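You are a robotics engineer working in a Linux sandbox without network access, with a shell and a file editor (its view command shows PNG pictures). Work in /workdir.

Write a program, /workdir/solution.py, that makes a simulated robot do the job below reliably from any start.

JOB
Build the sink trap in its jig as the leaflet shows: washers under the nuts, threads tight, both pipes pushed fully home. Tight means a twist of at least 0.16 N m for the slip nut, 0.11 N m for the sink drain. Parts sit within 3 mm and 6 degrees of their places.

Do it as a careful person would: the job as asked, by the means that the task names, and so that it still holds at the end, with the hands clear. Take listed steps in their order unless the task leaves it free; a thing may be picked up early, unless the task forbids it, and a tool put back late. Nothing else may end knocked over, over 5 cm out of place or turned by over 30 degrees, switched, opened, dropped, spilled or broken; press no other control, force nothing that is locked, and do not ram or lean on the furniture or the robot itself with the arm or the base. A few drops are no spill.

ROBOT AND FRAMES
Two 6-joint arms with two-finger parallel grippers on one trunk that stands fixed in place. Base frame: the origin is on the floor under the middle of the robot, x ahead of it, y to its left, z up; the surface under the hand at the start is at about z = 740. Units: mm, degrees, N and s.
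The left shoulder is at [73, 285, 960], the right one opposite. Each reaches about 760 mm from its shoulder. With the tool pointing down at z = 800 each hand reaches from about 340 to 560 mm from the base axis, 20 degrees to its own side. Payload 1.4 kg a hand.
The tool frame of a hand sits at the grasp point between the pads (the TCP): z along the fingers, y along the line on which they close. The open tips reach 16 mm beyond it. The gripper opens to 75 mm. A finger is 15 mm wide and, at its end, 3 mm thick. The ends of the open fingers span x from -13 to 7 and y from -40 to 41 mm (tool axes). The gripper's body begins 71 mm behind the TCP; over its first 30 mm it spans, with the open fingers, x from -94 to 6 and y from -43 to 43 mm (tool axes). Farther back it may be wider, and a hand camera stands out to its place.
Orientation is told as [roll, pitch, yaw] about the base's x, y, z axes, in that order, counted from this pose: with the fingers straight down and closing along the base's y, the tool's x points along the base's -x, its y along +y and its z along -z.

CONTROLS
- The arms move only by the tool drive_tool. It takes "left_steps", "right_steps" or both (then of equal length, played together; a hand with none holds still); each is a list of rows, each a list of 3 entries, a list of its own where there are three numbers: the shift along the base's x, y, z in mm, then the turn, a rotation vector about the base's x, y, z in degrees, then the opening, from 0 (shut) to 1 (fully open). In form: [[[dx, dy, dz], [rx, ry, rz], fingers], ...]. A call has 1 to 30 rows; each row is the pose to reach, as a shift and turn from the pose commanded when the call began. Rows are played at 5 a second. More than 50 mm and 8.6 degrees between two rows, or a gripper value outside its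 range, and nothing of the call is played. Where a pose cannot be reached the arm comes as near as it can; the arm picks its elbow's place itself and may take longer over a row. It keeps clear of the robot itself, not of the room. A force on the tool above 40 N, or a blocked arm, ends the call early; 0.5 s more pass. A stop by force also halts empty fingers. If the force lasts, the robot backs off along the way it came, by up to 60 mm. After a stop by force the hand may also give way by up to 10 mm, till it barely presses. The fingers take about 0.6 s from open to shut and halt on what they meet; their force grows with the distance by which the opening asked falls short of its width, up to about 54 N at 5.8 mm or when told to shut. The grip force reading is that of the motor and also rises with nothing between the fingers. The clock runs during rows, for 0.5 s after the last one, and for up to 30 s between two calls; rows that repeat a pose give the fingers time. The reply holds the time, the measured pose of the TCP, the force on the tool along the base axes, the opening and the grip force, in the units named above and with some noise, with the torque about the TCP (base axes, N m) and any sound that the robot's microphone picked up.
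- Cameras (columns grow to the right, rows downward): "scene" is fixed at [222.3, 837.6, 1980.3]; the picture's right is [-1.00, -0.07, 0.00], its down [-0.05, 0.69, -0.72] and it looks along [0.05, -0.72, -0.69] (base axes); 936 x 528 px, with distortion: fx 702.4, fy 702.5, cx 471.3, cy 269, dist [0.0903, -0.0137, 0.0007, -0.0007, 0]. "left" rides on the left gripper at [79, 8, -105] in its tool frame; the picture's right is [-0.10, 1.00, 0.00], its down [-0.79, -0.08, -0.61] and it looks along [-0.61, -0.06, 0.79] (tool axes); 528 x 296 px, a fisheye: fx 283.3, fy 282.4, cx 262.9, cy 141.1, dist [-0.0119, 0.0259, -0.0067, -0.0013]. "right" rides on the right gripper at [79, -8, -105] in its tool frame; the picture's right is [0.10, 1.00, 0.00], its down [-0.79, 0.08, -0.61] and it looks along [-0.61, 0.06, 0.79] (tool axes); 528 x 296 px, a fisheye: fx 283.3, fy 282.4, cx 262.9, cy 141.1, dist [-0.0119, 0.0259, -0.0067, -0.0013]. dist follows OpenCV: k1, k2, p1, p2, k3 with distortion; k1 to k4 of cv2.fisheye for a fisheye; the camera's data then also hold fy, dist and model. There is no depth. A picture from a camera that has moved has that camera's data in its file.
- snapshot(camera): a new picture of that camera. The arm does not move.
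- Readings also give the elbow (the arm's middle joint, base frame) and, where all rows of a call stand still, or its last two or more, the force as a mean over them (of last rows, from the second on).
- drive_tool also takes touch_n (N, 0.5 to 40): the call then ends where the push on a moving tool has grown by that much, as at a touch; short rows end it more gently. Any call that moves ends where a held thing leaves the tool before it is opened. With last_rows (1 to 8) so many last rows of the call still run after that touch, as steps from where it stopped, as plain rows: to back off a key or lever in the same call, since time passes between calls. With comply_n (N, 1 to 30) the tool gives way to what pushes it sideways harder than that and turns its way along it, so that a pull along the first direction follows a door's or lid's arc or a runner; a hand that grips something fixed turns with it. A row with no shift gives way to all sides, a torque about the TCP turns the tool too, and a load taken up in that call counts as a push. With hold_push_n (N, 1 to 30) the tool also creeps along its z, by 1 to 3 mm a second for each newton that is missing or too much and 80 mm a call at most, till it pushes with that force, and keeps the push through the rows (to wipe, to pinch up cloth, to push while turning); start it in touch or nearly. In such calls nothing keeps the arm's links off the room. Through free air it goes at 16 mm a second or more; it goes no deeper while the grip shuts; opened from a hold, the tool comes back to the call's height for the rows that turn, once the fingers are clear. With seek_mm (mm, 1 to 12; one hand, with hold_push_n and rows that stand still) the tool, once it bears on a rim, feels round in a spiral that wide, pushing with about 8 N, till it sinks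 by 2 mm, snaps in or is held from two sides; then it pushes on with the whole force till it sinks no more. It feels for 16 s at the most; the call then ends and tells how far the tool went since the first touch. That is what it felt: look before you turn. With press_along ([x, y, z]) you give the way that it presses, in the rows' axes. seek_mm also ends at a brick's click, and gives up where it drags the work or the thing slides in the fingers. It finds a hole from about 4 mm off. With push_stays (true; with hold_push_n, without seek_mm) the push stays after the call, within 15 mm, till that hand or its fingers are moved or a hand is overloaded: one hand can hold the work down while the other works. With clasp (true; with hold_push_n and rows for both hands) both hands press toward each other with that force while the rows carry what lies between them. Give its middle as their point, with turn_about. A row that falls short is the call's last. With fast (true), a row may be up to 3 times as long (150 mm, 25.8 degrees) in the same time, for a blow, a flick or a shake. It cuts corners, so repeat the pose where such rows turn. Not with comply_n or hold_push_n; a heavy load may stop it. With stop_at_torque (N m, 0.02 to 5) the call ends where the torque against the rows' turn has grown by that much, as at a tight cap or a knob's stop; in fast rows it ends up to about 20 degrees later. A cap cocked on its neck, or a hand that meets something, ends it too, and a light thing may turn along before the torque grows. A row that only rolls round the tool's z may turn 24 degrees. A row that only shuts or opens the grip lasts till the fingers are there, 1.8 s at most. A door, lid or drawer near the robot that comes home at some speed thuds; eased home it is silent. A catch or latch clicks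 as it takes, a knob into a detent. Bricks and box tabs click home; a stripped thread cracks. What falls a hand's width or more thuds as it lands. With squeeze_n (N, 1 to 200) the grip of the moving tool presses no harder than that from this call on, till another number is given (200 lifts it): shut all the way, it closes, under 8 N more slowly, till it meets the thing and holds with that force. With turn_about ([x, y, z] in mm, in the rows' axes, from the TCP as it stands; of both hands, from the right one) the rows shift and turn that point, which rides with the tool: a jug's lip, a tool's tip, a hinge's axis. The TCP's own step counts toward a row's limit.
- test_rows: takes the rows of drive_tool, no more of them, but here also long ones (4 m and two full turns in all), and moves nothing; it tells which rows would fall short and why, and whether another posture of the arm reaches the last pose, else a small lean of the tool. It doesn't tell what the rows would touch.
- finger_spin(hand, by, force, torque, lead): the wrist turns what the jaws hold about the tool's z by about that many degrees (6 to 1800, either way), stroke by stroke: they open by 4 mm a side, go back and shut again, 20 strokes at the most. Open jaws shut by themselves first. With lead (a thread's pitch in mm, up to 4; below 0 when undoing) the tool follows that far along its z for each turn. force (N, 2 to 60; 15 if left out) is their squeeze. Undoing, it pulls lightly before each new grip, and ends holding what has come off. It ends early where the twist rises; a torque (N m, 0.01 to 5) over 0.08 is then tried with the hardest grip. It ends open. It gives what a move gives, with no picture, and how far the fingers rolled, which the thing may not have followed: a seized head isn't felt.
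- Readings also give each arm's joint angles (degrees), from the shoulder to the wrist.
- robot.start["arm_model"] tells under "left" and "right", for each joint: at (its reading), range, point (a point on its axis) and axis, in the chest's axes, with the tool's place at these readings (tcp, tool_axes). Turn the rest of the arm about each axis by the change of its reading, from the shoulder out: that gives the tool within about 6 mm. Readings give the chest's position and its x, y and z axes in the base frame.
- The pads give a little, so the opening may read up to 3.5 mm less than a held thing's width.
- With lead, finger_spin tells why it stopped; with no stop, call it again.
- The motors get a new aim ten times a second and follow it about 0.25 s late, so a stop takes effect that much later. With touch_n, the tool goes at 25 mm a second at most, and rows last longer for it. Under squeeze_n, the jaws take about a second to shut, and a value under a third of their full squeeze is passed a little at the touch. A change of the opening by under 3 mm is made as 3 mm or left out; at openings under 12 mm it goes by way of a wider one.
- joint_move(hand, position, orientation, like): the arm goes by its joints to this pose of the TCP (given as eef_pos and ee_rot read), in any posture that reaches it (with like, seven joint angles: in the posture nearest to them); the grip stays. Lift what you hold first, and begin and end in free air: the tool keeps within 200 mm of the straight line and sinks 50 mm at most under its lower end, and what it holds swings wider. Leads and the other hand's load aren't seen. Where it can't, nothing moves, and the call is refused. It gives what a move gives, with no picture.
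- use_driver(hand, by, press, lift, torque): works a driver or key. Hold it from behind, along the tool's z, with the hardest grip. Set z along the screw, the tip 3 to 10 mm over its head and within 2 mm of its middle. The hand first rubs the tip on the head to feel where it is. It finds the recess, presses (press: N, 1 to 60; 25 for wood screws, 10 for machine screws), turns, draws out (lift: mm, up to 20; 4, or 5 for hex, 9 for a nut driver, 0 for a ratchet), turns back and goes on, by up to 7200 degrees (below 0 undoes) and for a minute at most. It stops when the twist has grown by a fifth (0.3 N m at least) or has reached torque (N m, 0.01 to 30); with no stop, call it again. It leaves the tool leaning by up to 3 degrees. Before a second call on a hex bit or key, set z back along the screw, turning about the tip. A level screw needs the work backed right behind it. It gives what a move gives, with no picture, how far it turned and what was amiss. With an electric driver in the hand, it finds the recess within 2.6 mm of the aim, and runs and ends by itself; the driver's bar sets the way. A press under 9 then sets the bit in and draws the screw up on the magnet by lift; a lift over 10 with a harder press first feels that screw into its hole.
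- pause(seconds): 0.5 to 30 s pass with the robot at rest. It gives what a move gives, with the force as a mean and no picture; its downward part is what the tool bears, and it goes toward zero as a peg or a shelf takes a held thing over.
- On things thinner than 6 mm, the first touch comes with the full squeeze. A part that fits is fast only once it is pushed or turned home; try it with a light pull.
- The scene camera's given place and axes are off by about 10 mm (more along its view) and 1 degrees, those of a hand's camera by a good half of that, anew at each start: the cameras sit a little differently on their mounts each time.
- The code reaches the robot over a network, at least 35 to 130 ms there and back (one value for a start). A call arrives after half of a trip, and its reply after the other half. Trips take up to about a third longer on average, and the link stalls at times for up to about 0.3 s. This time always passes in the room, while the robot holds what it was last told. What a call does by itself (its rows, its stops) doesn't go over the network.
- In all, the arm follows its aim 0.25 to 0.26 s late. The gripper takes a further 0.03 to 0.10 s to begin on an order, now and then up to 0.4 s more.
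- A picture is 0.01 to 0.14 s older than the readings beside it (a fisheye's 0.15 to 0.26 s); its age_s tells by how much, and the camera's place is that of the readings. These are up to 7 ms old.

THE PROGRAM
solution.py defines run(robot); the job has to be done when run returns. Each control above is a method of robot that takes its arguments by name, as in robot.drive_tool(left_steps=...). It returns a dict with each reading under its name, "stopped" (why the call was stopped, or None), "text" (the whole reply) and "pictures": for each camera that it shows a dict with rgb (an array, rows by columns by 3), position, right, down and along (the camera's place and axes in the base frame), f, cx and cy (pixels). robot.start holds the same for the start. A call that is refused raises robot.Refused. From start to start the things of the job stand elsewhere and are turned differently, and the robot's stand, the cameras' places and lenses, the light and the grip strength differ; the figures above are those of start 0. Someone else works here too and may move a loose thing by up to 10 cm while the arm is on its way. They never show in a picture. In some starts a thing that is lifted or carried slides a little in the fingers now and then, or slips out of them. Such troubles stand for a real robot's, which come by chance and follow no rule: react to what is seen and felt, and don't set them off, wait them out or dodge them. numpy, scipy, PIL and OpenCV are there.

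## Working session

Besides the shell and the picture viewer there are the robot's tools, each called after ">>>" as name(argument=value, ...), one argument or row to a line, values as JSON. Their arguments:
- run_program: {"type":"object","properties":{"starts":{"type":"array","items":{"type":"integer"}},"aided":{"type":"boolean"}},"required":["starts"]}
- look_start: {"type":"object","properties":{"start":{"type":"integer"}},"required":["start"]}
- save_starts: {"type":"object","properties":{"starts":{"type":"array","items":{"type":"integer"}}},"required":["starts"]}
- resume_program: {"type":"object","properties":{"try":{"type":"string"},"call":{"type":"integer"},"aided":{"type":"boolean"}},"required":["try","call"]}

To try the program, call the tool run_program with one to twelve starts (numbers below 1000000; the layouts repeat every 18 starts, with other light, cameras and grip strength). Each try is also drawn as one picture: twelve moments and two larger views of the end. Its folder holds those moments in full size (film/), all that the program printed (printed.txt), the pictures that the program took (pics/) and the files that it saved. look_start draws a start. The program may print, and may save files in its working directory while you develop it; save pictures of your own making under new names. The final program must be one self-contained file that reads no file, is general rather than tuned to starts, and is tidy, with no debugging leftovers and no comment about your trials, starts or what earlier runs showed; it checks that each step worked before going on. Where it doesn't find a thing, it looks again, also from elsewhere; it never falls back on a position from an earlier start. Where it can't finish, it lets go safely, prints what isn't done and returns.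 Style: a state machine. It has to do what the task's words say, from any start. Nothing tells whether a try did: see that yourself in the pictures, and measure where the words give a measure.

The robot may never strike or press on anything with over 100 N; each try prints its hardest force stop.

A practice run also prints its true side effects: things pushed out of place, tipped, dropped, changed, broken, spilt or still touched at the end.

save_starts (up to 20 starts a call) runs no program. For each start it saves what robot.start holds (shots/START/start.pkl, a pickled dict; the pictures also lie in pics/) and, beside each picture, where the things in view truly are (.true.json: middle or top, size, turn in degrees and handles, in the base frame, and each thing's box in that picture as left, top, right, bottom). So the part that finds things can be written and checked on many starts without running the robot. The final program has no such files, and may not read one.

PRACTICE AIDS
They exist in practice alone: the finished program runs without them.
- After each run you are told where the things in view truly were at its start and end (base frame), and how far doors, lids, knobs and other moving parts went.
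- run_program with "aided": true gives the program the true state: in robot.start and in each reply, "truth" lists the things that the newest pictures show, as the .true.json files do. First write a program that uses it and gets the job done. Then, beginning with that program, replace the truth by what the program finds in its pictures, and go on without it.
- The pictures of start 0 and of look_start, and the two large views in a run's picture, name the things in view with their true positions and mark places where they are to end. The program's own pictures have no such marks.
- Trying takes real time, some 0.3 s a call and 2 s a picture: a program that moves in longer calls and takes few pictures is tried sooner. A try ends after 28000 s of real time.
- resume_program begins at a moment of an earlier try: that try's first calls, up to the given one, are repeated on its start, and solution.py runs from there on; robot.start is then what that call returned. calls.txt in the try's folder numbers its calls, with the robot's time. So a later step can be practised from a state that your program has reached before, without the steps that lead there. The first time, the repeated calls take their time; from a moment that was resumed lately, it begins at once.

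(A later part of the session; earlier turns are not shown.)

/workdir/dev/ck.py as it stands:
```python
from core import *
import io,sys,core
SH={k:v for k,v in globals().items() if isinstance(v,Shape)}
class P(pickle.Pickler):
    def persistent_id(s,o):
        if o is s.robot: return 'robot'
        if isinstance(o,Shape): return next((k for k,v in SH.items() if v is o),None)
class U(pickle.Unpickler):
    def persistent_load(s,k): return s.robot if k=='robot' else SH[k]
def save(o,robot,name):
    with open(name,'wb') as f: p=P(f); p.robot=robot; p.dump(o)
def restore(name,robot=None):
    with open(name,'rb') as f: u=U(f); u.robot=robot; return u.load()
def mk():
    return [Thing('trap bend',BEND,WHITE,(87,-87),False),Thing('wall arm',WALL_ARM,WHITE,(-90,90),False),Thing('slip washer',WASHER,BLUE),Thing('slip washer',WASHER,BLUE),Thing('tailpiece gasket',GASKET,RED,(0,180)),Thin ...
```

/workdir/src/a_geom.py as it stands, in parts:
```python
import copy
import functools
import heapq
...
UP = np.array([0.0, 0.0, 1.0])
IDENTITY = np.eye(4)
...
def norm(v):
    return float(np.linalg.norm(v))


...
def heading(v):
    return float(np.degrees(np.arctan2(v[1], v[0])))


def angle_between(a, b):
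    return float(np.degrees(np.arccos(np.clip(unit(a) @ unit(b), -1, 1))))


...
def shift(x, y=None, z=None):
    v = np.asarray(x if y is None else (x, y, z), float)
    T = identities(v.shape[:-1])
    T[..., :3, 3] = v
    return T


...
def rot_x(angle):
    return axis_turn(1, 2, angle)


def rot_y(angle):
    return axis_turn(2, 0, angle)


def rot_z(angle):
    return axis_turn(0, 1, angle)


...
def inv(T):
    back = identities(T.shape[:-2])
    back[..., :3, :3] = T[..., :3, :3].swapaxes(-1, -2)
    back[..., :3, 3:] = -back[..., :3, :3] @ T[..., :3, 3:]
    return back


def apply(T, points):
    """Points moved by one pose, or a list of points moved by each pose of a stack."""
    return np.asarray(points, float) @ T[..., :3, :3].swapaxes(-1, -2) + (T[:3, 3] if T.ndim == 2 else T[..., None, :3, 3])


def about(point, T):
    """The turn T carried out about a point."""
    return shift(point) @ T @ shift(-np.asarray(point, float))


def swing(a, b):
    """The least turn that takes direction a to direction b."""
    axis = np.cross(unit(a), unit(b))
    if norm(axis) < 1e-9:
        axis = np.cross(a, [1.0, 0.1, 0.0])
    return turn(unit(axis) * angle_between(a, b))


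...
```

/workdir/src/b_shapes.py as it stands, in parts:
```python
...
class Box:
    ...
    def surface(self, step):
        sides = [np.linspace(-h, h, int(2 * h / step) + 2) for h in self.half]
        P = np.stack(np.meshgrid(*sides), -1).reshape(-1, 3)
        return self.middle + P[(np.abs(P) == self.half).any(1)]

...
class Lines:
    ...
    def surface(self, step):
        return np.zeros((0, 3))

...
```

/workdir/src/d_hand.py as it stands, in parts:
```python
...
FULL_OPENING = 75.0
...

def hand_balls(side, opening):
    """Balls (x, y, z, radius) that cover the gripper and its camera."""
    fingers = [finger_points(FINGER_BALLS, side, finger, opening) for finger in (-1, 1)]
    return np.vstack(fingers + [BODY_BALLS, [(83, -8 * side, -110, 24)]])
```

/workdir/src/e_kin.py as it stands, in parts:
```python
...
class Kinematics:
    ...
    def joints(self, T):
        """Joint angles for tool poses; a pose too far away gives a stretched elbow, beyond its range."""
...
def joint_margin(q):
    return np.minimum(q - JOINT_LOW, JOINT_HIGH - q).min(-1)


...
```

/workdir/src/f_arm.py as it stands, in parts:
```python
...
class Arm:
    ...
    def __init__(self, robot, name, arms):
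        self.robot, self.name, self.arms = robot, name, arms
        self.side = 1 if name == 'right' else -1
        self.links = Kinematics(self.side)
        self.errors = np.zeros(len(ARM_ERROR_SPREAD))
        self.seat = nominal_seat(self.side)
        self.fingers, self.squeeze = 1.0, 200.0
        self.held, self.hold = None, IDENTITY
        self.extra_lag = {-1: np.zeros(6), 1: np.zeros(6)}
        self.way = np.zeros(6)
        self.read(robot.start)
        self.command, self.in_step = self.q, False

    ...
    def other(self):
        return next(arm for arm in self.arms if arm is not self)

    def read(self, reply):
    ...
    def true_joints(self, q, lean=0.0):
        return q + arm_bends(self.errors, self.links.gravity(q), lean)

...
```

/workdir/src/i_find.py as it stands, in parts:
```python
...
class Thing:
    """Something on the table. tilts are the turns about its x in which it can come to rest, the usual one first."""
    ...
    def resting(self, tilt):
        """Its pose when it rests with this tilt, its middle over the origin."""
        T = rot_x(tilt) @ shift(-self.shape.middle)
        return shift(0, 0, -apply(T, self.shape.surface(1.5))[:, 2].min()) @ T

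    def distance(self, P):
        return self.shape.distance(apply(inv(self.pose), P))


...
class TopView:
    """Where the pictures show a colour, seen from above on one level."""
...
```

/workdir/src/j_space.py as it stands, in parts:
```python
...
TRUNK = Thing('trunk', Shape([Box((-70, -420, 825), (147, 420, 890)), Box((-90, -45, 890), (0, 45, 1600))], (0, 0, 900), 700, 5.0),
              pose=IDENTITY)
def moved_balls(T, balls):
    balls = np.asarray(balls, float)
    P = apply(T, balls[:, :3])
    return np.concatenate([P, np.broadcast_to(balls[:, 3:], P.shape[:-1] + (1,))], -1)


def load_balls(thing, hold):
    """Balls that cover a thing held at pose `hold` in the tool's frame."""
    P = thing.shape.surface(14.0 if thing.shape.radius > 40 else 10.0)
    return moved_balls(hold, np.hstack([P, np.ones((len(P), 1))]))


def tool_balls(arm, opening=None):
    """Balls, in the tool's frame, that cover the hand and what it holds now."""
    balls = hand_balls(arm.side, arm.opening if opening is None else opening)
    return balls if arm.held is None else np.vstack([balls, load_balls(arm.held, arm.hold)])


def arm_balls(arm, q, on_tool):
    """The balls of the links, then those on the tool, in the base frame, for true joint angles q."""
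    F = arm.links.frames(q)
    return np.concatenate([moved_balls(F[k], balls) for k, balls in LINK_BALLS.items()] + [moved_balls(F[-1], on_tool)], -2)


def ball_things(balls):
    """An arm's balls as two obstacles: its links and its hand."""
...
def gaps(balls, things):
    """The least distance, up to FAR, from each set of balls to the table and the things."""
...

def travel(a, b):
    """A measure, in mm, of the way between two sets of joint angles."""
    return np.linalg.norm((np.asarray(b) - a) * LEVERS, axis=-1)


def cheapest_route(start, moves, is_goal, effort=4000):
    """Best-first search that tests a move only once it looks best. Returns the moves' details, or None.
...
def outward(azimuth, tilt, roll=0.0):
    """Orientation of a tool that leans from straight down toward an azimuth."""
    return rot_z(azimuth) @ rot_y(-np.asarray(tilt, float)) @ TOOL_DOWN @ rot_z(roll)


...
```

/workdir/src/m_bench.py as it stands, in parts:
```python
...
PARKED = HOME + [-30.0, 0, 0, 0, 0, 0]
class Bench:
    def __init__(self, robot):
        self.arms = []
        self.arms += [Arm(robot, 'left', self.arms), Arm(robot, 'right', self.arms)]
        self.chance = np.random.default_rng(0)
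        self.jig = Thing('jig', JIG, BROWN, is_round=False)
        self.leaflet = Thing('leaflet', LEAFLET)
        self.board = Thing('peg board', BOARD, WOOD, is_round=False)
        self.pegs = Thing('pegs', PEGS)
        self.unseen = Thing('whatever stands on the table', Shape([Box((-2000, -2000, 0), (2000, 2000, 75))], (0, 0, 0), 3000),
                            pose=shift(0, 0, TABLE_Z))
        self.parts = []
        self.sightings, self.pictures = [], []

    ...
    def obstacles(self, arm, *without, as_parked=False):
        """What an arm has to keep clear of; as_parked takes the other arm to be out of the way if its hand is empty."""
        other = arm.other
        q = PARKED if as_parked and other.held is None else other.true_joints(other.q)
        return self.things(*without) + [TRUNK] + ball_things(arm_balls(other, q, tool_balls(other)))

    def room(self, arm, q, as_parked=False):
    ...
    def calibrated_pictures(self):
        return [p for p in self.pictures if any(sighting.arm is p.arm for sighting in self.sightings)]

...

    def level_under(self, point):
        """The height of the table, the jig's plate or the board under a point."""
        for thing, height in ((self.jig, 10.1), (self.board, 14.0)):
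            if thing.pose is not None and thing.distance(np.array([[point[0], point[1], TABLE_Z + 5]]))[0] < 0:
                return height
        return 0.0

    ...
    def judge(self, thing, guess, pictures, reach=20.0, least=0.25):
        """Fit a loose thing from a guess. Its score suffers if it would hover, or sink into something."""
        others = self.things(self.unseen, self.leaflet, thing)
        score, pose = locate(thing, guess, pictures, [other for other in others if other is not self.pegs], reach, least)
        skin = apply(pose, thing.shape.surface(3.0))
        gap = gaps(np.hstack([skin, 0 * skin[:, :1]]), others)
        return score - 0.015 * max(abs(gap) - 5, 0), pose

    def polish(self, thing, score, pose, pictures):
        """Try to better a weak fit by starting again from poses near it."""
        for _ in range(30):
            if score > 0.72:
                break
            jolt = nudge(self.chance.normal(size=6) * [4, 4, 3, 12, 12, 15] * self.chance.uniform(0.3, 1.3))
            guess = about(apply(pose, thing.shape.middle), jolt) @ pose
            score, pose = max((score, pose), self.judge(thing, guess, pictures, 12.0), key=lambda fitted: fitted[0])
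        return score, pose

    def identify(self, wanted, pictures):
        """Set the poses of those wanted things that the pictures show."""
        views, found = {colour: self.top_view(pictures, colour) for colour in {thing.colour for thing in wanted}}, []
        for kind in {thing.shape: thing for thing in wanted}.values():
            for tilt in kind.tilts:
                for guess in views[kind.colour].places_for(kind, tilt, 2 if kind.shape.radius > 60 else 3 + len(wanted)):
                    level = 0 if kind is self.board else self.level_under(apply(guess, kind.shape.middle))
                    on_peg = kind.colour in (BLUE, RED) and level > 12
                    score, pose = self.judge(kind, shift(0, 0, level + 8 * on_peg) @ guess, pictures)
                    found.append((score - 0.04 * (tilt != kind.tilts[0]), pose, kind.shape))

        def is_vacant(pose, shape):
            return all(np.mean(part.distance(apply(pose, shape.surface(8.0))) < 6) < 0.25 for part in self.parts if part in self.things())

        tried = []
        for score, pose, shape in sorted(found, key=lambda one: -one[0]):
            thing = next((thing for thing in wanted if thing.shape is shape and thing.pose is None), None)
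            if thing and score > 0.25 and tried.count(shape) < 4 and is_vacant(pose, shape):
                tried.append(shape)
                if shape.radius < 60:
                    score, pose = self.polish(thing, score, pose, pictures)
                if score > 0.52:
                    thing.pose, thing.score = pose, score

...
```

```bash
cd /workdir; sed -i 's/                if score > 0.52:/                if score > (0.52 if shape.radius < 60 else 0.45):/' src/m_bench.py
cat > src/k_parts.py <<'E'


# ---------------------------------------------------------------- the parts, how they can be held and where they go

CORNER, TIP, PAD = (4.0, 0, 12.5), (1.5, 0, 10.5), (-1.0, 0, 6.0)  # points of the finger pads, in the tool's frame
SINK_MOUTH, WALL_MOUTH = np.array([-40.0, 0, 130.0]), np.array([40.0, 0, 110.0])  # in the bend's frame
SOCKET_DEPTH = 26.0


class Part(Thing):
    """A part of the trap. It is gripped across its round stretches: (frame with z along the axis, width, pad point, cost)."""

    def __init__(self, name, shape, colour, tilts, stretches, is_round=True, squeeze=200.0, passable=True):
        super().__init__(name, shape, colour, tilts, is_round)
        self.squeeze, self.passable, self.fitted = squeeze, passable, False
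        self.spins = rot_z(np.arange(0.0, 360.0, 10.0 if is_round else 360.0))
        leans = np.arange(-180.0, 180.0, 7.5 if is_round else 15.0)
        turns = outward(*[a.ravel() for a in np.meshgrid([0.0] if is_round else np.arange(0.0, 360.0, 15.0), leans)])
        grips = np.vstack([frame @ turns @ shift(-np.array(pad)) for frame, width, pad, cost in stretches])
        widths, costs = np.repeat([(width, cost) for frame, width, pad, cost in stretches], len(turns), 0).T
        free = np.zeros(len(grips), bool)
        for width, side in itertools.product(set(widths), (-1, 1)):
            balls = moved_balls(grips[widths == width], hand_balls(side, width + 4))
            free[widths == width] = ((shape.distance(balls[..., :3]) - balls[..., 3]).min(1) > 0.8) & (free[widths == width] | (side < 0))
        self.grips, self.widths, self.grip_costs = grips[free], widths[free], costs[free]

    def goes(self, base, place, way=(0, 0, -1), run=20.0, mouth=(0, 0, 0), stroke=0.0):
        """It belongs at `place` in the frame of `base`, and gets there by `run` mm along `way`, in its own frame.

        mouth is its point that has to be watched; a screw needs room for a stroke of so many degrees.
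        """
        self.base, self.place, self.way, self.run = base, place, np.array(way, float), run
        self.mouth, self.stroke = np.array(mouth, float), stroke
        return self

    def goal(self):
        """Its pose in the finished trap."""
        return (self.base.goal() if isinstance(self.base, Part) and not self.base.fitted else self.base.pose) @ self.place


def make_parts(jig):
    """The parts in the leaflet's order."""
    def at(z, x=0.0):
        return shift(x, 0, z)

    bend = Part('trap bend', BEND, WHITE, (87, -87), is_round=False,
                stretches=[(at(117, -40), 43, PAD, 0), (at(97, 40), 43, PAD, 0), (at(80, -40), 35, PAD, 0), (at(66, 40), 35, PAD, 5)])
    bend.goes(jig, at(10.1), run=75, mouth=(0, 0, 75))
    washers = [Part('slip washer', WASHER, BLUE, (0,), [(at(7.5), 38, CORNER, 0)], squeeze=5.0, passable=False)
               .goes(bend, shift(mouth - 3 * UP), run=14) for mouth in (SINK_MOUTH, WALL_MOUTH)]
    nuts = [Part('slip nut', NUT, WHITE, (0, 180, 90), [(at(11), 51, TIP, 0)])
            .goes(bend, shift(mouth - 4 * UP), run=22, stroke=50) for mouth in (SINK_MOUTH, WALL_MOUTH)]
    tailpiece = Part('tailpiece', TAILPIECE, CHROME, (90, 79, 0), [(at(z), 32, PAD, 0) for z in (12, 30, 55, 72)])
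    tailpiece.goes(bend, shift(SINK_MOUTH - SOCKET_DEPTH * UP), run=SOCKET_DEPTH + 22)
    arm = Part('wall arm', WALL_ARM, WHITE, (-90, 90), is_round=False,
               stretches=[(at(47), 32, TIP, 0)] + [(at(75, x) @ rot_y(90), 32, PAD, 0.1 * x) for x in (45, 85, 125)])
    arm.goes(bend, shift(WALL_MOUTH - SOCKET_DEPTH * UP), run=SOCKET_DEPTH + 22)
    flange = Part('wall flange', FLANGE, CHROME, (0, 180), [(at(5), 58, CORNER, 10), (at(3.5), 58, PAD, 0)])
    flange.goes(arm, at(75, 130.5) @ rot_y(-90), way=(0, 0, 1), run=52, mouth=(0, 0, 16))
    gasket = Part('gasket', GASKET, RED, (0, 180), [(at(8.5), 32, CORNER, 0)], squeeze=5.0, passable=False)
    gasket.goes(tailpiece, at(85 - 7.3), run=18)
    drain = Part('sink drain', DRAIN, CHROME, (0, 180, 76), [(at(38), 58, PAD, 0), (at(14), 40, PAD, 20)])
    drain.goes(tailpiece, at(85 - 3), run=18, stroke=50)
    strainer = Part('strainer', STRAINER, CHROME, (0, 35, 69), [(at(27), 12.6, TIP, 0)], passable=False)
    strainer.goes(drain, at(39 - 12), run=22)
    return [bend, *washers, *nuts, tailpiece, arm, flange, gasket, drain, strainer]
E
cat > src/n_route.py <<'E'


# ---------------------------------------------------------------- how a part gets from where it is to where it goes

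BACK_OFF, LIFT = 45.0, 30.0
Move = collections.namedtuple('Move', 'kind arm tool grip width opening', defaults=(None,) * 4)


def posture_cost(q, least=5.0):
    """How awkward joint angles are; infinite within `least` degrees of a limit."""
    margin = joint_margin(q)
    cost = (2 * np.maximum(15 - margin, 0) + 0.4 * np.maximum(55 - q[..., 2], 0)
            + 0.2 * np.abs(q[..., 4] - 90) + 0.04 * np.abs(q[..., 5]))
    return np.where(margin > least, cost, np.inf)


def drawn_back(tool, distance=BACK_OFF):
    return tool @ shift(np.multiply.outer(distance, -UP))


class Route:
    """Plans the picks, hand-overs and rests on the table that bring one part home, or out of the way."""
    PICK, PASS, PUT, DOUBT = 30.0, 110.0, 70.0, 12.0

    def __init__(self, bench, part, aside=False, shunned=()):
        self.bench, self.part, self.aside, self.shunned = bench, part, aside, shunned
        self.things = bench.things(part) + [TRUNK]
        self.grips, self.widths, self.costs = part.grips, part.widths, part.grip_costs
        self.holder = next((arm for arm in bench.arms if arm.held is part), None)
        if self.holder:
            self.grips = np.concatenate([self.grips, [inv(self.holder.hold)]])
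            self.widths, self.costs = np.append(self.widths, self.holder.width), np.append(self.costs, 0.0)
        self.rests = self.resting_places() + [part.pose]
        self.goal = part.goal()
        self.homing = {arm: self.homing_costs(arm) for arm in bench.arms}

    def plan(self):
        start = (self.holder, len(self.grips) - 1) if self.holder else (None, -1)
        return cheapest_route(start, self.moves, lambda state: state == 'home' or (self.aside and state[0] is None and state[1] >= 0), 900)

    def resting_places(self):
        part, places = self.part, []
        for spot in self.bench.free_spots(part, self.aside):
            for tilt in part.tilts[:1] if part.is_round else part.tilts:
                yaws = range(0, 360, 45) if tilt % 180 else [0]
                places += [shift(spot) @ rot_z(yaw) @ part.resting(tilt) for yaw in yaws]
        return places

    # -- what is in reach

    def reach_costs(self, arm, pose, away, g=slice(None), stroke=0.0):
        """Costs, by grip and spin, of holding the part at a pose, moving it by `away` and drawing the hand back."""
        tools = pose @ self.part.spins @ self.grips[g][..., None, :, :]
        least = 2.0 if self.holder is arm and g == len(self.grips) - 1 else 5.0
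        cost = posture_cost(arm.links.joints(tools), least)
        usable = np.isfinite(cost)
        further = [shift(away) @ tools[usable], drawn_back(tools[usable])]
        if stroke:
            further.append(pose @ rot_z(-stroke) @ inv(pose) @ tools[usable])
        cost[usable] = (cost[usable] + sum(posture_cost(arm.links.joints(T), least) for T in further)) / (1 + len(further))
        return tools, cost

    def homing_cost(self, arm, g=slice(None)):
        """As reach_costs, for the part's place; grips are dearer the less the camera sees of the joint."""
        part = self.part
        tools, cost = self.reach_costs(arm, self.goal, -part.run * self.goal[:3, :3] @ part.way, g, part.stroke)
        seen = apply(inv(self.grips[g] @ arm.seat), [part.mouth + 12 * part.way])[..., 0, :]
        off = np.degrees(np.arctan2(np.abs(seen[..., :2]), seen[..., 2:])) - [30, 20]
        return tools, cost + (3 * np.maximum(off, 0).sum(-1) + self.costs[g])[..., None]

    def homing_costs(self, arm):
        costs = self.homing_cost(arm)[1].min(1)
        if self.holder is arm:
            costs[-1] = self.homing_cost(arm, len(costs) - 1)[1].min()
        return costs + (np.inf if self.aside else 0.0)

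    def estimate(self, arm):
        """For each grip, a guess of the cost still to come."""
        best = min(costs.min() for costs in self.homing.values())
        return np.full(len(self.grips), self.PUT) if self.aside else np.minimum(self.homing[arm], best + self.PASS + 25)

    # -- what has room

    def room_for(self, arm, tool, pose, width, away):
        """Test a grip on the part at a pose. Returns a cost and the opening with which to come or go, or None."""
        things = self.things + self.bench.parked_arm(arm.other)
        carried = arm.links.joints(shift(np.outer([0, 0.3, 0.6, 1], away)) @ tool)
        if gaps(arm_balls(arm, carried, hand_balls(arm.side, width)), things).min() < 0.7:
            return None
        if gaps(arm_balls(arm, carried[-1], load_balls(self.part, inv(tool) @ pose)), things) < 1.0:
            return None
        things = things + [Thing('itself', self.part.shape, pose=pose)]
        empty, best = arm.links.joints(drawn_back(tool, np.linspace(0, BACK_OFF, 7))), None
        for play in (22, 14, 8):
            opening = min(width + play, FULL_OPENING)
            balls = arm_balls(arm, empty, hand_balls(arm.side, opening))
            gap = gaps(balls, things)
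            if gap.min() > 0.7 and gap[-1] > 8:
                bulk = gaps(balls[:, balls[0, :, 3] > 7], things).min()
                cost = 4 * max(5 - gap.min(), 0) + 3 * max(12 - bulk, 0) + 0.5 * (22 - play)
                best = min(best or (np.inf,), (cost, opening)) if bulk > 4 else best
        return best

    def test(self, kind, arm, g, pose):
        away = LIFT * UP if kind != 'place' else -self.part.run * pose[:3, :3] @ self.part.way
        tools, costs = self.homing_cost(arm, g) if kind == 'place' else self.reach_costs(arm, pose, away, g)
        costs = costs + sum(60 * np.exp(-np.linalg.norm(arm.links.joints(tools) - q, axis=-1) / 15) for q in self.shunned)
        results = []
        for s in np.argsort(costs)[:18:1 if self.part.is_round and kind == 'pick' else 3]:
            room = self.room_for(arm, tools[s], pose, self.widths[g], away) if np.isfinite(costs[s]) else None
            if room:
                move = Move(kind, arm, tools[s], inv(pose) @ tools[s] if kind == 'pick' else self.grips[g], self.widths[g], room[1])
                results.append((costs[s] - costs.min() + room[0] - self.DOUBT, move))
                if room[0] < 15 or len(results) > 3:
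                    break
        return min(results, key=lambda result: result[0], default=None)

    def test_pass(self, giver, g, h):
        """Find where the giver, with grip g, can hold out the part for the other hand to take with grip h."""
        taker, options = giver.other, []
        openings = [min(self.widths[k] + 20, FULL_OPENING) for k in (g, h)]
        for spin in self.part.spins[::3]:
            across = inv(self.grips[g]) @ spin @ self.grips[h]
            backs = np.linspace(0, BACK_OFF, 4)
            apart = min(ball_gap(moved_balls(drawn_back(across, backs), hand_balls(taker.side, openings[1])), hand_balls(giver.side, self.widths[g])),
                        ball_gap(moved_balls(drawn_back(IDENTITY, backs), hand_balls(giver.side, openings[0])),
                                 moved_balls(across, hand_balls(taker.side, self.widths[h]))))
            if apart > 5:
                tools, costs = self.bench.meeting_places(giver)
                costs = costs + posture_cost(taker.links.joints(tools @ across), 8) + 3 * max(14 - apart, 0)
                options += [(costs[i], tools[i], across, spin) for i in np.argsort(costs)[:10] if np.isfinite(costs[i])]
        for cost, tool, across, spin in sorted(options, key=lambda option: option[0])[:14]:
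            giving, taking = giver.links.joints(drawn_back(tool, backs)), taker.links.joints(drawn_back(tool @ across, backs))
            if min(joint_margin(giving).min(), joint_margin(taking).min()) < 5:
                continue
            load = load_balls(self.part, inv(self.grips[g]))
            first, second = arm_balls(giver, giving, hand_balls(giver.side, 75)), arm_balls(taker, taking, hand_balls(taker.side, 75))
            bulky = first[0, :, 3] > 20
            if (min(gaps(balls, self.things).min() for balls in (first, second, moved_balls(tool, load))) > 30
                    and min(ball_gap(first[:, bulky], second[0]), ball_gap(second[:, bulky], first[0])) > 20):
                return cost - 25 - self.DOUBT, Move('pass', taker, tool, spin @ self.grips[h], self.widths[h], openings[1])
        return None

    def moves(self, state):
        arm, k = state
        if arm is None:
            for arm in self.bench.arms:
                costs, rest = self.reach_costs(arm, self.rests[k], LIFT * UP)[1].min(1) + self.costs, self.estimate(arm)
                for g in np.flatnonzero(np.isfinite(costs[:len(self.part.grips)])):
                    yield self.PICK + costs[g] + self.DOUBT, rest[g], (arm, g), functools.partial(self.test, 'pick', arm, g, self.rests[k])
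            return
        if np.isfinite(self.homing[arm][k]):
            yield self.homing[arm][k] + self.DOUBT, 0.0, 'home', functools.partial(self.test, 'place', arm, k, self.goal)
        if self.part.passable and not self.aside:
            rest = self.estimate(arm.other)[:len(self.part.grips)]
            for h in np.argsort(rest + self.bench.chance.uniform(0, 30, len(rest)))[:150]:
                if np.isinf(self.homing[arm.other][h]) or self.can_place(arm.other, h):
                    yield self.PASS + 25 + self.costs[h] + self.DOUBT, rest[h], (arm.other, h), functools.partial(self.test_pass, arm, k, h)
        rest = 0.0 if self.aside else self.PICK + min(self.estimate(arm).min(), self.estimate(arm.other).min()) + 25
        costs = self.reach_costs(arm, np.array(self.rests[:-1])[:, None], LIFT * UP, k)[1].min(1) if len(self.rests) > 1 else []
        for r in np.flatnonzero(np.isfinite(costs)):
            yield self.PUT + costs[r] + self.DOUBT, rest, (None, r), functools.partial(self.test, 'put', arm, k, self.rests[r])

    @functools.lru_cache(maxsize=None)
    def can_place(self, arm, g):
        return self.test('place', arm, g, self.goal) is not None
E
python - <<'E'
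s=open('/workdir/src/a_geom.py').read()
s=s.replace("import copy\n","import collections\nimport copy\n")
open('/workdir/src/a_geom.py','w').write(s)
s=open('/workdir/src/j_space.py').read()
s=s.replace('''def travel(a, b):''','''def ball_gap(some, others):
    some, others = some.reshape(-1, 4), others.reshape(-1, 4)
    return (cdist(some[:, :3], others[:, :3]) - some[:, 3:] - others[:, 3]).min()


def travel(a, b):''')
open('/workdir/src/j_space.py','w').write(s)
s=open('/workdir/src/d_hand.py').read()
s=s.replace("def hand_balls(","@functools.lru_cache(maxsize=200)\ndef hand_balls(")
open('/workdir/src/d_hand.py','w').write(s)
s=open('/workdir/src/f_arm.py').read()
s=s.replace("self.held, self.hold = None, IDENTITY","self.held, self.hold, self.width = None, IDENTITY, 0.0")
open('/workdir/src/f_arm.py','w').write(s)
s=open('/workdir/src/m_bench.py').read()
s=s.replace("        self.parts = []\n","        self.parts = make_parts(self.jig)\n        self.bare_spots = np.zeros((0, 3))\n")
s=s.replace('''        q = PARKED if as_parked and other.held is None else other.true_joints(other.q)
        return self.things(*without) + [TRUNK] + ball_things(arm_balls(other, q, tool_balls(other)))
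''','''        if as_parked and other.held is None:
            return self.things(*without) + [TRUNK] + self.parked_arm(other)
        return self.things(*without) + [TRUNK] + ball_things(arm_balls(other, other.true_joints(other.q), tool_balls(other)))

    @functools.lru_cache(maxsize=None)
    def parked_arm(self, arm):
        return ball_things(arm_balls(arm, PARKED, hand_balls(arm.side, FULL_OPENING)))

    @functools.lru_cache(maxsize=None)
    def meeting_places(self, arm, count=30000):
        """Poses of the tool, between the two arms, in which it could hold out a part, with their costs."""
        tools = shift(self.chance.uniform([260, -170, 880], [520, 170, 1130], (count, 3)))
        tools[:, :3, :3] = Rotation.from_quat(self.chance.normal(size=(count, 4))).as_matrix()
        costs = posture_cost(arm.links.joints(tools), 10)
        usable = np.flatnonzero(costs < 28)[:2500]
        return tools[usable], costs[usable]

    def free_spots(self, part, aside, count=8):
        """Places on the bare table, spread out and near the robot, where a part could be put down."""
        spots, others = self.bare_spots, self.things(part)
        room = np.min([other.distance(spots + 8 * UP) - (70 if other is self.jig else 35) for other in others + [TRUNK]], 0)
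        ranges = np.array([np.linalg.norm((spots - arm.links.base)[:, :2], axis=1) for arm in self.arms])
        costs = np.where(room > part.shape.radius, np.abs(ranges - 420).min(0) + (0.2 if aside else 1) * ranges.max(0), np.inf)
        chosen = []
        while len(chosen) < count and np.isfinite(costs).any():
            chosen.append(spots[np.argmin(costs)])
            costs[np.linalg.norm(spots - chosen[-1], axis=1) < 75] = np.inf
        return chosen
''')
s=s.replace('''    def level_under''','''    def note_bare_table(self, pictures):
        view = TopView(pictures, TABLE, self.jig.pose, 0, 150)
        bare = cv2.erode((view.map > 0).astype(np.uint8), np.ones((31, 31), np.uint8), borderValue=0) > 0
        self.bare_spots = view.points[::7, ::7][bare[::7, ::7]]

    def level_under''')
open('/workdir/src/m_bench.py','w').write(s)
E
cd dev; cat > mkb.py <<'E'
from ck import *
for s in map(int,sys.argv[1:]):
    b=restore(sorted(glob.glob(f'../runs/014_start{s}/bench.pkl'))[-1]); P=b.calibrated_pictures()
    b.pegs.pose=b.board.pose=None; b.parts=make_parts(b.jig)
    b.identify([b.board],P); b.pegs.pose=b.board.pose
    b.identify([p for p in b.parts if p.shape.radius>60 or p.colour in(BLUE,RED)],P); b.identify([p for p in b.parts if p.pose is None],P); b.note_bare_table(P); b.unseen.pose=None; b.pictures=[]
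    for a in b.arms: a.width=0
    save(b,0.5,f'plan{s}.pkl')
E
cat > plan0.py <<'E'
from ck import *
def desc(p,m):
    if m.kind=='pass': return 'pass>%s z%d'%(m.arm.name[0],apply(m.grip,PAD)[2])
    return '%s %s z%d t%d j3=%d o%d'%(m.kind,m.arm.name[0],apply(m.grip,PAD)[2],angle_between(m.tool[:3,2],-UP),m.arm.links.joints(m.tool)[2],m.opening-m.width)
def plan_all(b):
    for p in b.parts:
        t=time.time(); r=Route(b,p).plan(); print('  %-11s %.1fs'%(p.name,time.time()-t),' | '.join(desc(p,m) for m in r) if r else None)
        p.pose=p.goal(); p.fitted=True
if __name__=='__main__':
  for s in sys.argv[1:]: print(s); plan_all(restore(f'plan{s}.pkl'))
E
python mkb.py 7 9 & python mkb.py 15 17 2; wait; python plan0.py 2 17
```

```text
2
  trap bend   1.5s pick l z116 t11 j3=70 o22 | pass>r z97 | place r z97 t45 j3=87 o22
  slip washer 0.1s pick l z15 t52 j3=118 o22 | place l z15 t52 j3=116 o22
  slip washer 0.1s pick l z15 t53 j3=106 o22 | place l z15 t52 j3=108 o14
  slip nut    0.1s pick l z16 t24 j3=101 o22 | place l z16 t22 j3=71 o22
  slip nut    0.1s pick l z16 t30 j3=113 o22 | place l z16 t30 j3=58 o22
  tailpiece   2.2s pick r z72 t1 j3=103 o22 | put r z72 t0 j3=54 o22 | pick l z55 t37 j3=100 o22 | place l z55 t52 j3=114 o22
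  wall arm    2.0s pick r z75 t14 j3=80 o22 | pass>l z75 | place l z75 t75 j3=121 o22
  wall flange 0.1s None
  gasket      1.3s None
  sink drain  0.1s pick l z38 t52 j3=52 o17 | place l z38 t52 j3=104 o17
  strainer    0.2s pick l z31 t53 j3=33 o22 | place l z31 t52 j3=101 o22
17
  trap bend   1.7s pick r z79 t11 j3=65 o22 | pass>l z117 | place l z117 t90 j3=44 o22
  slip washer 0.0s pick r z14 t9 j3=118 o22 | place r z14 t7 j3=97 o22
  slip washer 0.0s pick r z15 t14 j3=127 o22 | place r z15 t15 j3=118 o22
  slip nut    0.0s pick r z15 t45 j3=42 o22 | place r z15 t45 j3=142 o22
  slip nut    0.1s None
  tailpiece   0.7s pick r z54 t30 j3=78 o22 | place r z55 t60 j3=155 o22
  wall arm    2.8s None
  wall flange 0.1s None
  gasket      1.4s None
  sink drain  0.0s pick r z38 t14 j3=68 o17 | place r z38 t15 j3=92 o17
  strainer    0.1s pick r z32 t21 j3=150 o22 | place r z32 t22 j3=96 o22
```

```bash
cd /workdir; python - <<'E'
s=open('src/m_bench.py').read()
s=s.replace('''    def polish(''','''    def grounded(self, thing, pose):
        """A fitted pose set right in tilt and height, as far as the thing evidently lies flat on something."""
        middle, up = apply(pose, thing.shape.middle), pose[2, :3]
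        for tilt in thing.tilts:
            normal = rot_x(tilt)[2, :3]
            if thing.is_round:
                normal = apply(rot_z(heading(up) - heading(normal)), normal)
            if angle_between(up, normal) < 6:
                pose = about(middle, swing(pose[:3, :3] @ normal, UP)) @ pose
                break
        skin = apply(pose, thing.shape.surface(1.5))
        lowest = skin[skin[:, 2] < skin[:, 2].min() + 0.7].mean(0)
        drop = skin[:, 2].min() - TABLE_Z - self.level_for(thing, lowest)
        return shift(0, 0, -drop * (abs(drop) < 10)) @ pose

    def polish(''')
s=s.replace('''    def level_under(self, point):
        """The height of the table, the jig's plate or the board under a point."""
        for thing, height in ((self.jig, 10.1), (self.board, 14.0)):
            if thing.pose is not None and thing.distance(np.array([[point[0], point[1], TABLE_Z + 5]]))[0] < 0:
                return height
''','''    def level_for(self, thing, point):
        """The height over the table at which a thing would rest at this point: on a peg, the board or the jig's plate."""
        bases = [(self.pegs, 22.0)] * (thing.colour in (BLUE, RED)) + [(self.board, 14.0), (self.jig, 10.1)]
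        for base, height in bases:
            if base in self.things(thing) and base.distance(np.array([[point[0], point[1], TABLE_Z + height - 3]]))[0] < 0:
                return height
''')
s=s.replace('''                    level = 0 if kind is self.board else self.level_under(apply(guess, kind.shape.middle))
                    on_peg = kind.colour in (BLUE, RED) and level > 12
                    score, pose = self.judge(kind, shift(0, 0, level + 8 * on_peg) @ guess, pictures)
''','''                    score, pose = self.judge(kind, shift(0, 0, self.level_for(kind, apply(guess, kind.shape.middle))) @ guess, pictures)
''').replace("thing.pose, thing.score = pose, score","thing.pose, thing.score = self.grounded(thing, pose), score")
open('src/m_bench.py','w').write(s)
s=open('src/k_parts.py').read()
s=s.replace("(at(5), 58, CORNER, 10)","(at(6.3), 58, CORNER, 10)")
open('src/k_parts.py','w').write(s)
s=open('src/n_route.py').read()
s=s.replace("arm_balls(arm, carried, hand_balls(arm.side, width))","arm_balls(arm, carried, hand_balls(arm.side, width + 3))")
s=s.replace('''        return tools, cost + (3 * np.maximum(off, 0).sum(-1) + self.costs[g])[..., None]''','''        aslant = np.degrees(np.arccos(np.clip(np.abs(self.grips[g][..., :3, 2] @ part.way), 0, 1)))
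        return tools, cost + (3 * np.maximum(off, 0).sum(-1) + 0.5 * np.maximum(aslant - 20, 0) + self.costs[g])[..., None]''')
open('src/n_route.py','w').write(s)
E
cd dev; cat > reg.py <<'E'
from ck import *
for s in sys.argv[1:]:
    b=restore(f'plan{s}.pkl'); new=make_parts(b.jig); b.board.pose=b.pegs.pose=b.grounded(b.board,b.board.pose)
    for p,n in zip(b.parts,new): n.pose=b.grounded(n,p.pose)
    b.parts=new; save(b,.5,f'plan{s}.pkl')
E
python reg.py 2 7 9 15 17; python plan0.py 2 17 9 > a.txt & python plan0.py 7 15; wait; cat a.txt
```

```text
7
  trap bend   1.7s pick l z80 t2 j3=90 o22 | pass>r z97 | place r z97 t30 j3=64 o22
  slip washer 0.0s pick l z15 t37 j3=57 o22 | place l z15 t37 j3=100 o22
  slip washer 0.0s pick l z15 t22 j3=49 o22 | place l z15 t22 j3=63 o22
  slip nut    0.1s pick l z16 t22 j3=60 o22 | place l z16 t22 j3=76 o22
  slip nut    0.3s pick l z16 t22 j3=113 o22 | place l z16 t22 j3=64 o14
  tailpiece   2.4s pick r z72 t37 j3=68 o22 | put r z72 t37 j3=113 o22 | pick l z55 t37 j3=102 o22 | place l z55 t52 j3=117 o22
  wall arm    2.0s pick r z74 t15 j3=64 o22 | pass>l z75 | place l z75 t61 j3=122 o22
  wall flange 2.8s pick l z12 t0 j3=65 o17 | pass>r z3 | place r z3 t82 j3=134 o17
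  gasket      0.1s pick l z16 t52 j3=56 o22 | place l z16 t52 j3=112 o22
  sink drain  0.1s pick l z38 t45 j3=41 o17 | place l z38 t45 j3=97 o17
  strainer    0.1s pick r z31 t48 j3=43 o22 | place r z31 t52 j3=62 o22
15
  trap bend   1.2s pick l z117 t3 j3=64 o22 | pass>r z97 | place r z97 t30 j3=85 o22
  slip washer 0.0s pick r z15 t30 j3=133 o22 | place r z15 t30 j3=60 o22
  slip washer 0.0s pick r z15 t22 j3=134 o22 | place r z15 t22 j3=67 o22
  slip nut    0.2s None
  slip nut    0.1s pick l z16 t37 j3=142 o22 | place l z16 t37 j3=47 o14
  tailpiece   1.2s pick l z71 t43 j3=102 o22 | place l z72 t60 j3=56 o22
  wall arm    1.8s pick r z74 t0 j3=60 o22 | pass>l z75 | place l z75 t75 j3=107 o14
  wall flange 2.7s pick l z13 t15 j3=54 o17 | pass>r z3 | place r z3 t68 j3=82 o17
  gasket      0.0s pick r z16 t30 j3=136 o22 | place r z16 t30 j3=45 o22
  sink drain  0.1s pick l z38 t37 j3=159 o17 | place l z38 t37 j3=63 o17
  strainer    0.1s pick r z32 t37 j3=40 o22 | place r z32 t37 j3=53 o22
2
  trap bend   1.5s pick l z117 t12 j3=70 o22 | pass>r z97 | place r z97 t30 j3=59 o22
  slip washer 0.0s pick l z15 t22 j3=78 o22 | place l z15 t22 j3=70 o22
  slip washer 0.0s pick l z15 t22 j3=56 o22 | place l z15 t22 j3=56 o22
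  slip nut    0.1s pick l z15 t14 j3=87 o22 | place l z15 t15 j3=53 o22
  slip nut    0.1s pick l z16 t22 j3=103 o22 | place l z16 t22 j3=57 o14
  tailpiece   2.8s pick r z12 t0 j3=86 o22 | put r z12 t0 j3=95 o22 | pick l z54 t45 j3=149 o22 | place l z55 t45 j3=74 o22
  wall arm    2.0s pick r z75 t15 j3=81 o22 | pass>l z75 | place l z75 t61 j3=119 o22
  wall flange 2.6s pick l z14 t30 j3=63 o17 | pass>r z3 | place r z3 t82 j3=130 o17
  gasket      0.0s pick l z16 t29 j3=44 o22 | place l z16 t30 j3=74 o22
  sink drain  0.1s pick l z38 t52 j3=53 o17 | place l z38 t52 j3=104 o17
  strainer    0.2s pick l z31 t52 j3=31 o22 | place l z31 t52 j3=101 o22
17
  trap bend   1.9s pick r z80 t12 j3=65 o22 | pass>l z117 | place l z117 t90 j3=44 o22
  slip washer 0.0s pick r z14 t0 j3=106 o22 | place r z14 t0 j3=87 o22
  slip washer 0.0s pick r z14 t0 j3=109 o22 | place r z14 t0 j3=101 o22
  slip nut    0.0s pick r z15 t44 j3=40 o22 | place r z15 t45 j3=142 o22
  slip nut    0.0s pick r z15 t44 j3=58 o22 | place r z15 t45 j3=151 o22
  tailpiece   0.5s pick r z54 t45 j3=80 o22 | place r z55 t45 j3=104 o22
  wall arm    2.7s None
  wall flange 3.4s pick r z14 t45 j3=66 o17 | put r z14 t45 j3=138 o17 | pick l z13 t7 j3=71 o17 | pass>r z3 | place r z3 t62 j3=114 o17
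  gasket      0.0s pick r z16 t14 j3=116 o22 | place r z16 t15 j3=97 o22
  sink drain  0.0s pick r z37 t15 j3=69 o17 | place r z38 t15 j3=92 o17
  strainer    0.0s pick r z31 t15 j3=146 o22 | place r z31 t15 j3=86 o22
9
  trap bend   1.4s pick l z117 t3 j3=63 o22 | pass>r z97 | place r z97 t15 j3=80 o22
  slip washer 0.0s pick r z15 t15 j3=98 o22 | place r z15 t15 j3=66 o22
  slip washer 0.0s pick r z14 t7 j3=82 o22 | place r z14 t7 j3=60 o22
  slip nut    0.2s pick l z15 t44 j3=54 o22 | put l z15 t45 j3=145 o22 | pick r z15 t15 j3=123 o22 | place r z15 t15 j3=67 o22
  slip nut    0.1s pick r z15 t45 j3=32 o22 | place r z15 t45 j3=120 o22
  tailpiece   1.0s pick r z72 t54 j3=141 o8 | place r z72 t45 j3=85 o22
  wall arm    2.4s pick r z74 t30 j3=65 o22 | put r z75 t30 j3=109 o22 | pick l z75 t0 j3=100 o22 | pass>r z75 | place r z75 t15 j3=87 o22
  wall flange 1.9s pick l z12 t0 j3=72 o17 | pass>r z3 | place r z3 t57 j3=73 o17
  gasket      0.0s pick r z16 t22 j3=98 o22 | place r z16 t22 j3=69 o22
  sink drain  0.0s None
  strainer    0.0s pick r z32 t29 j3=132 o22 | place r z32 t30 j3=72 o22
```

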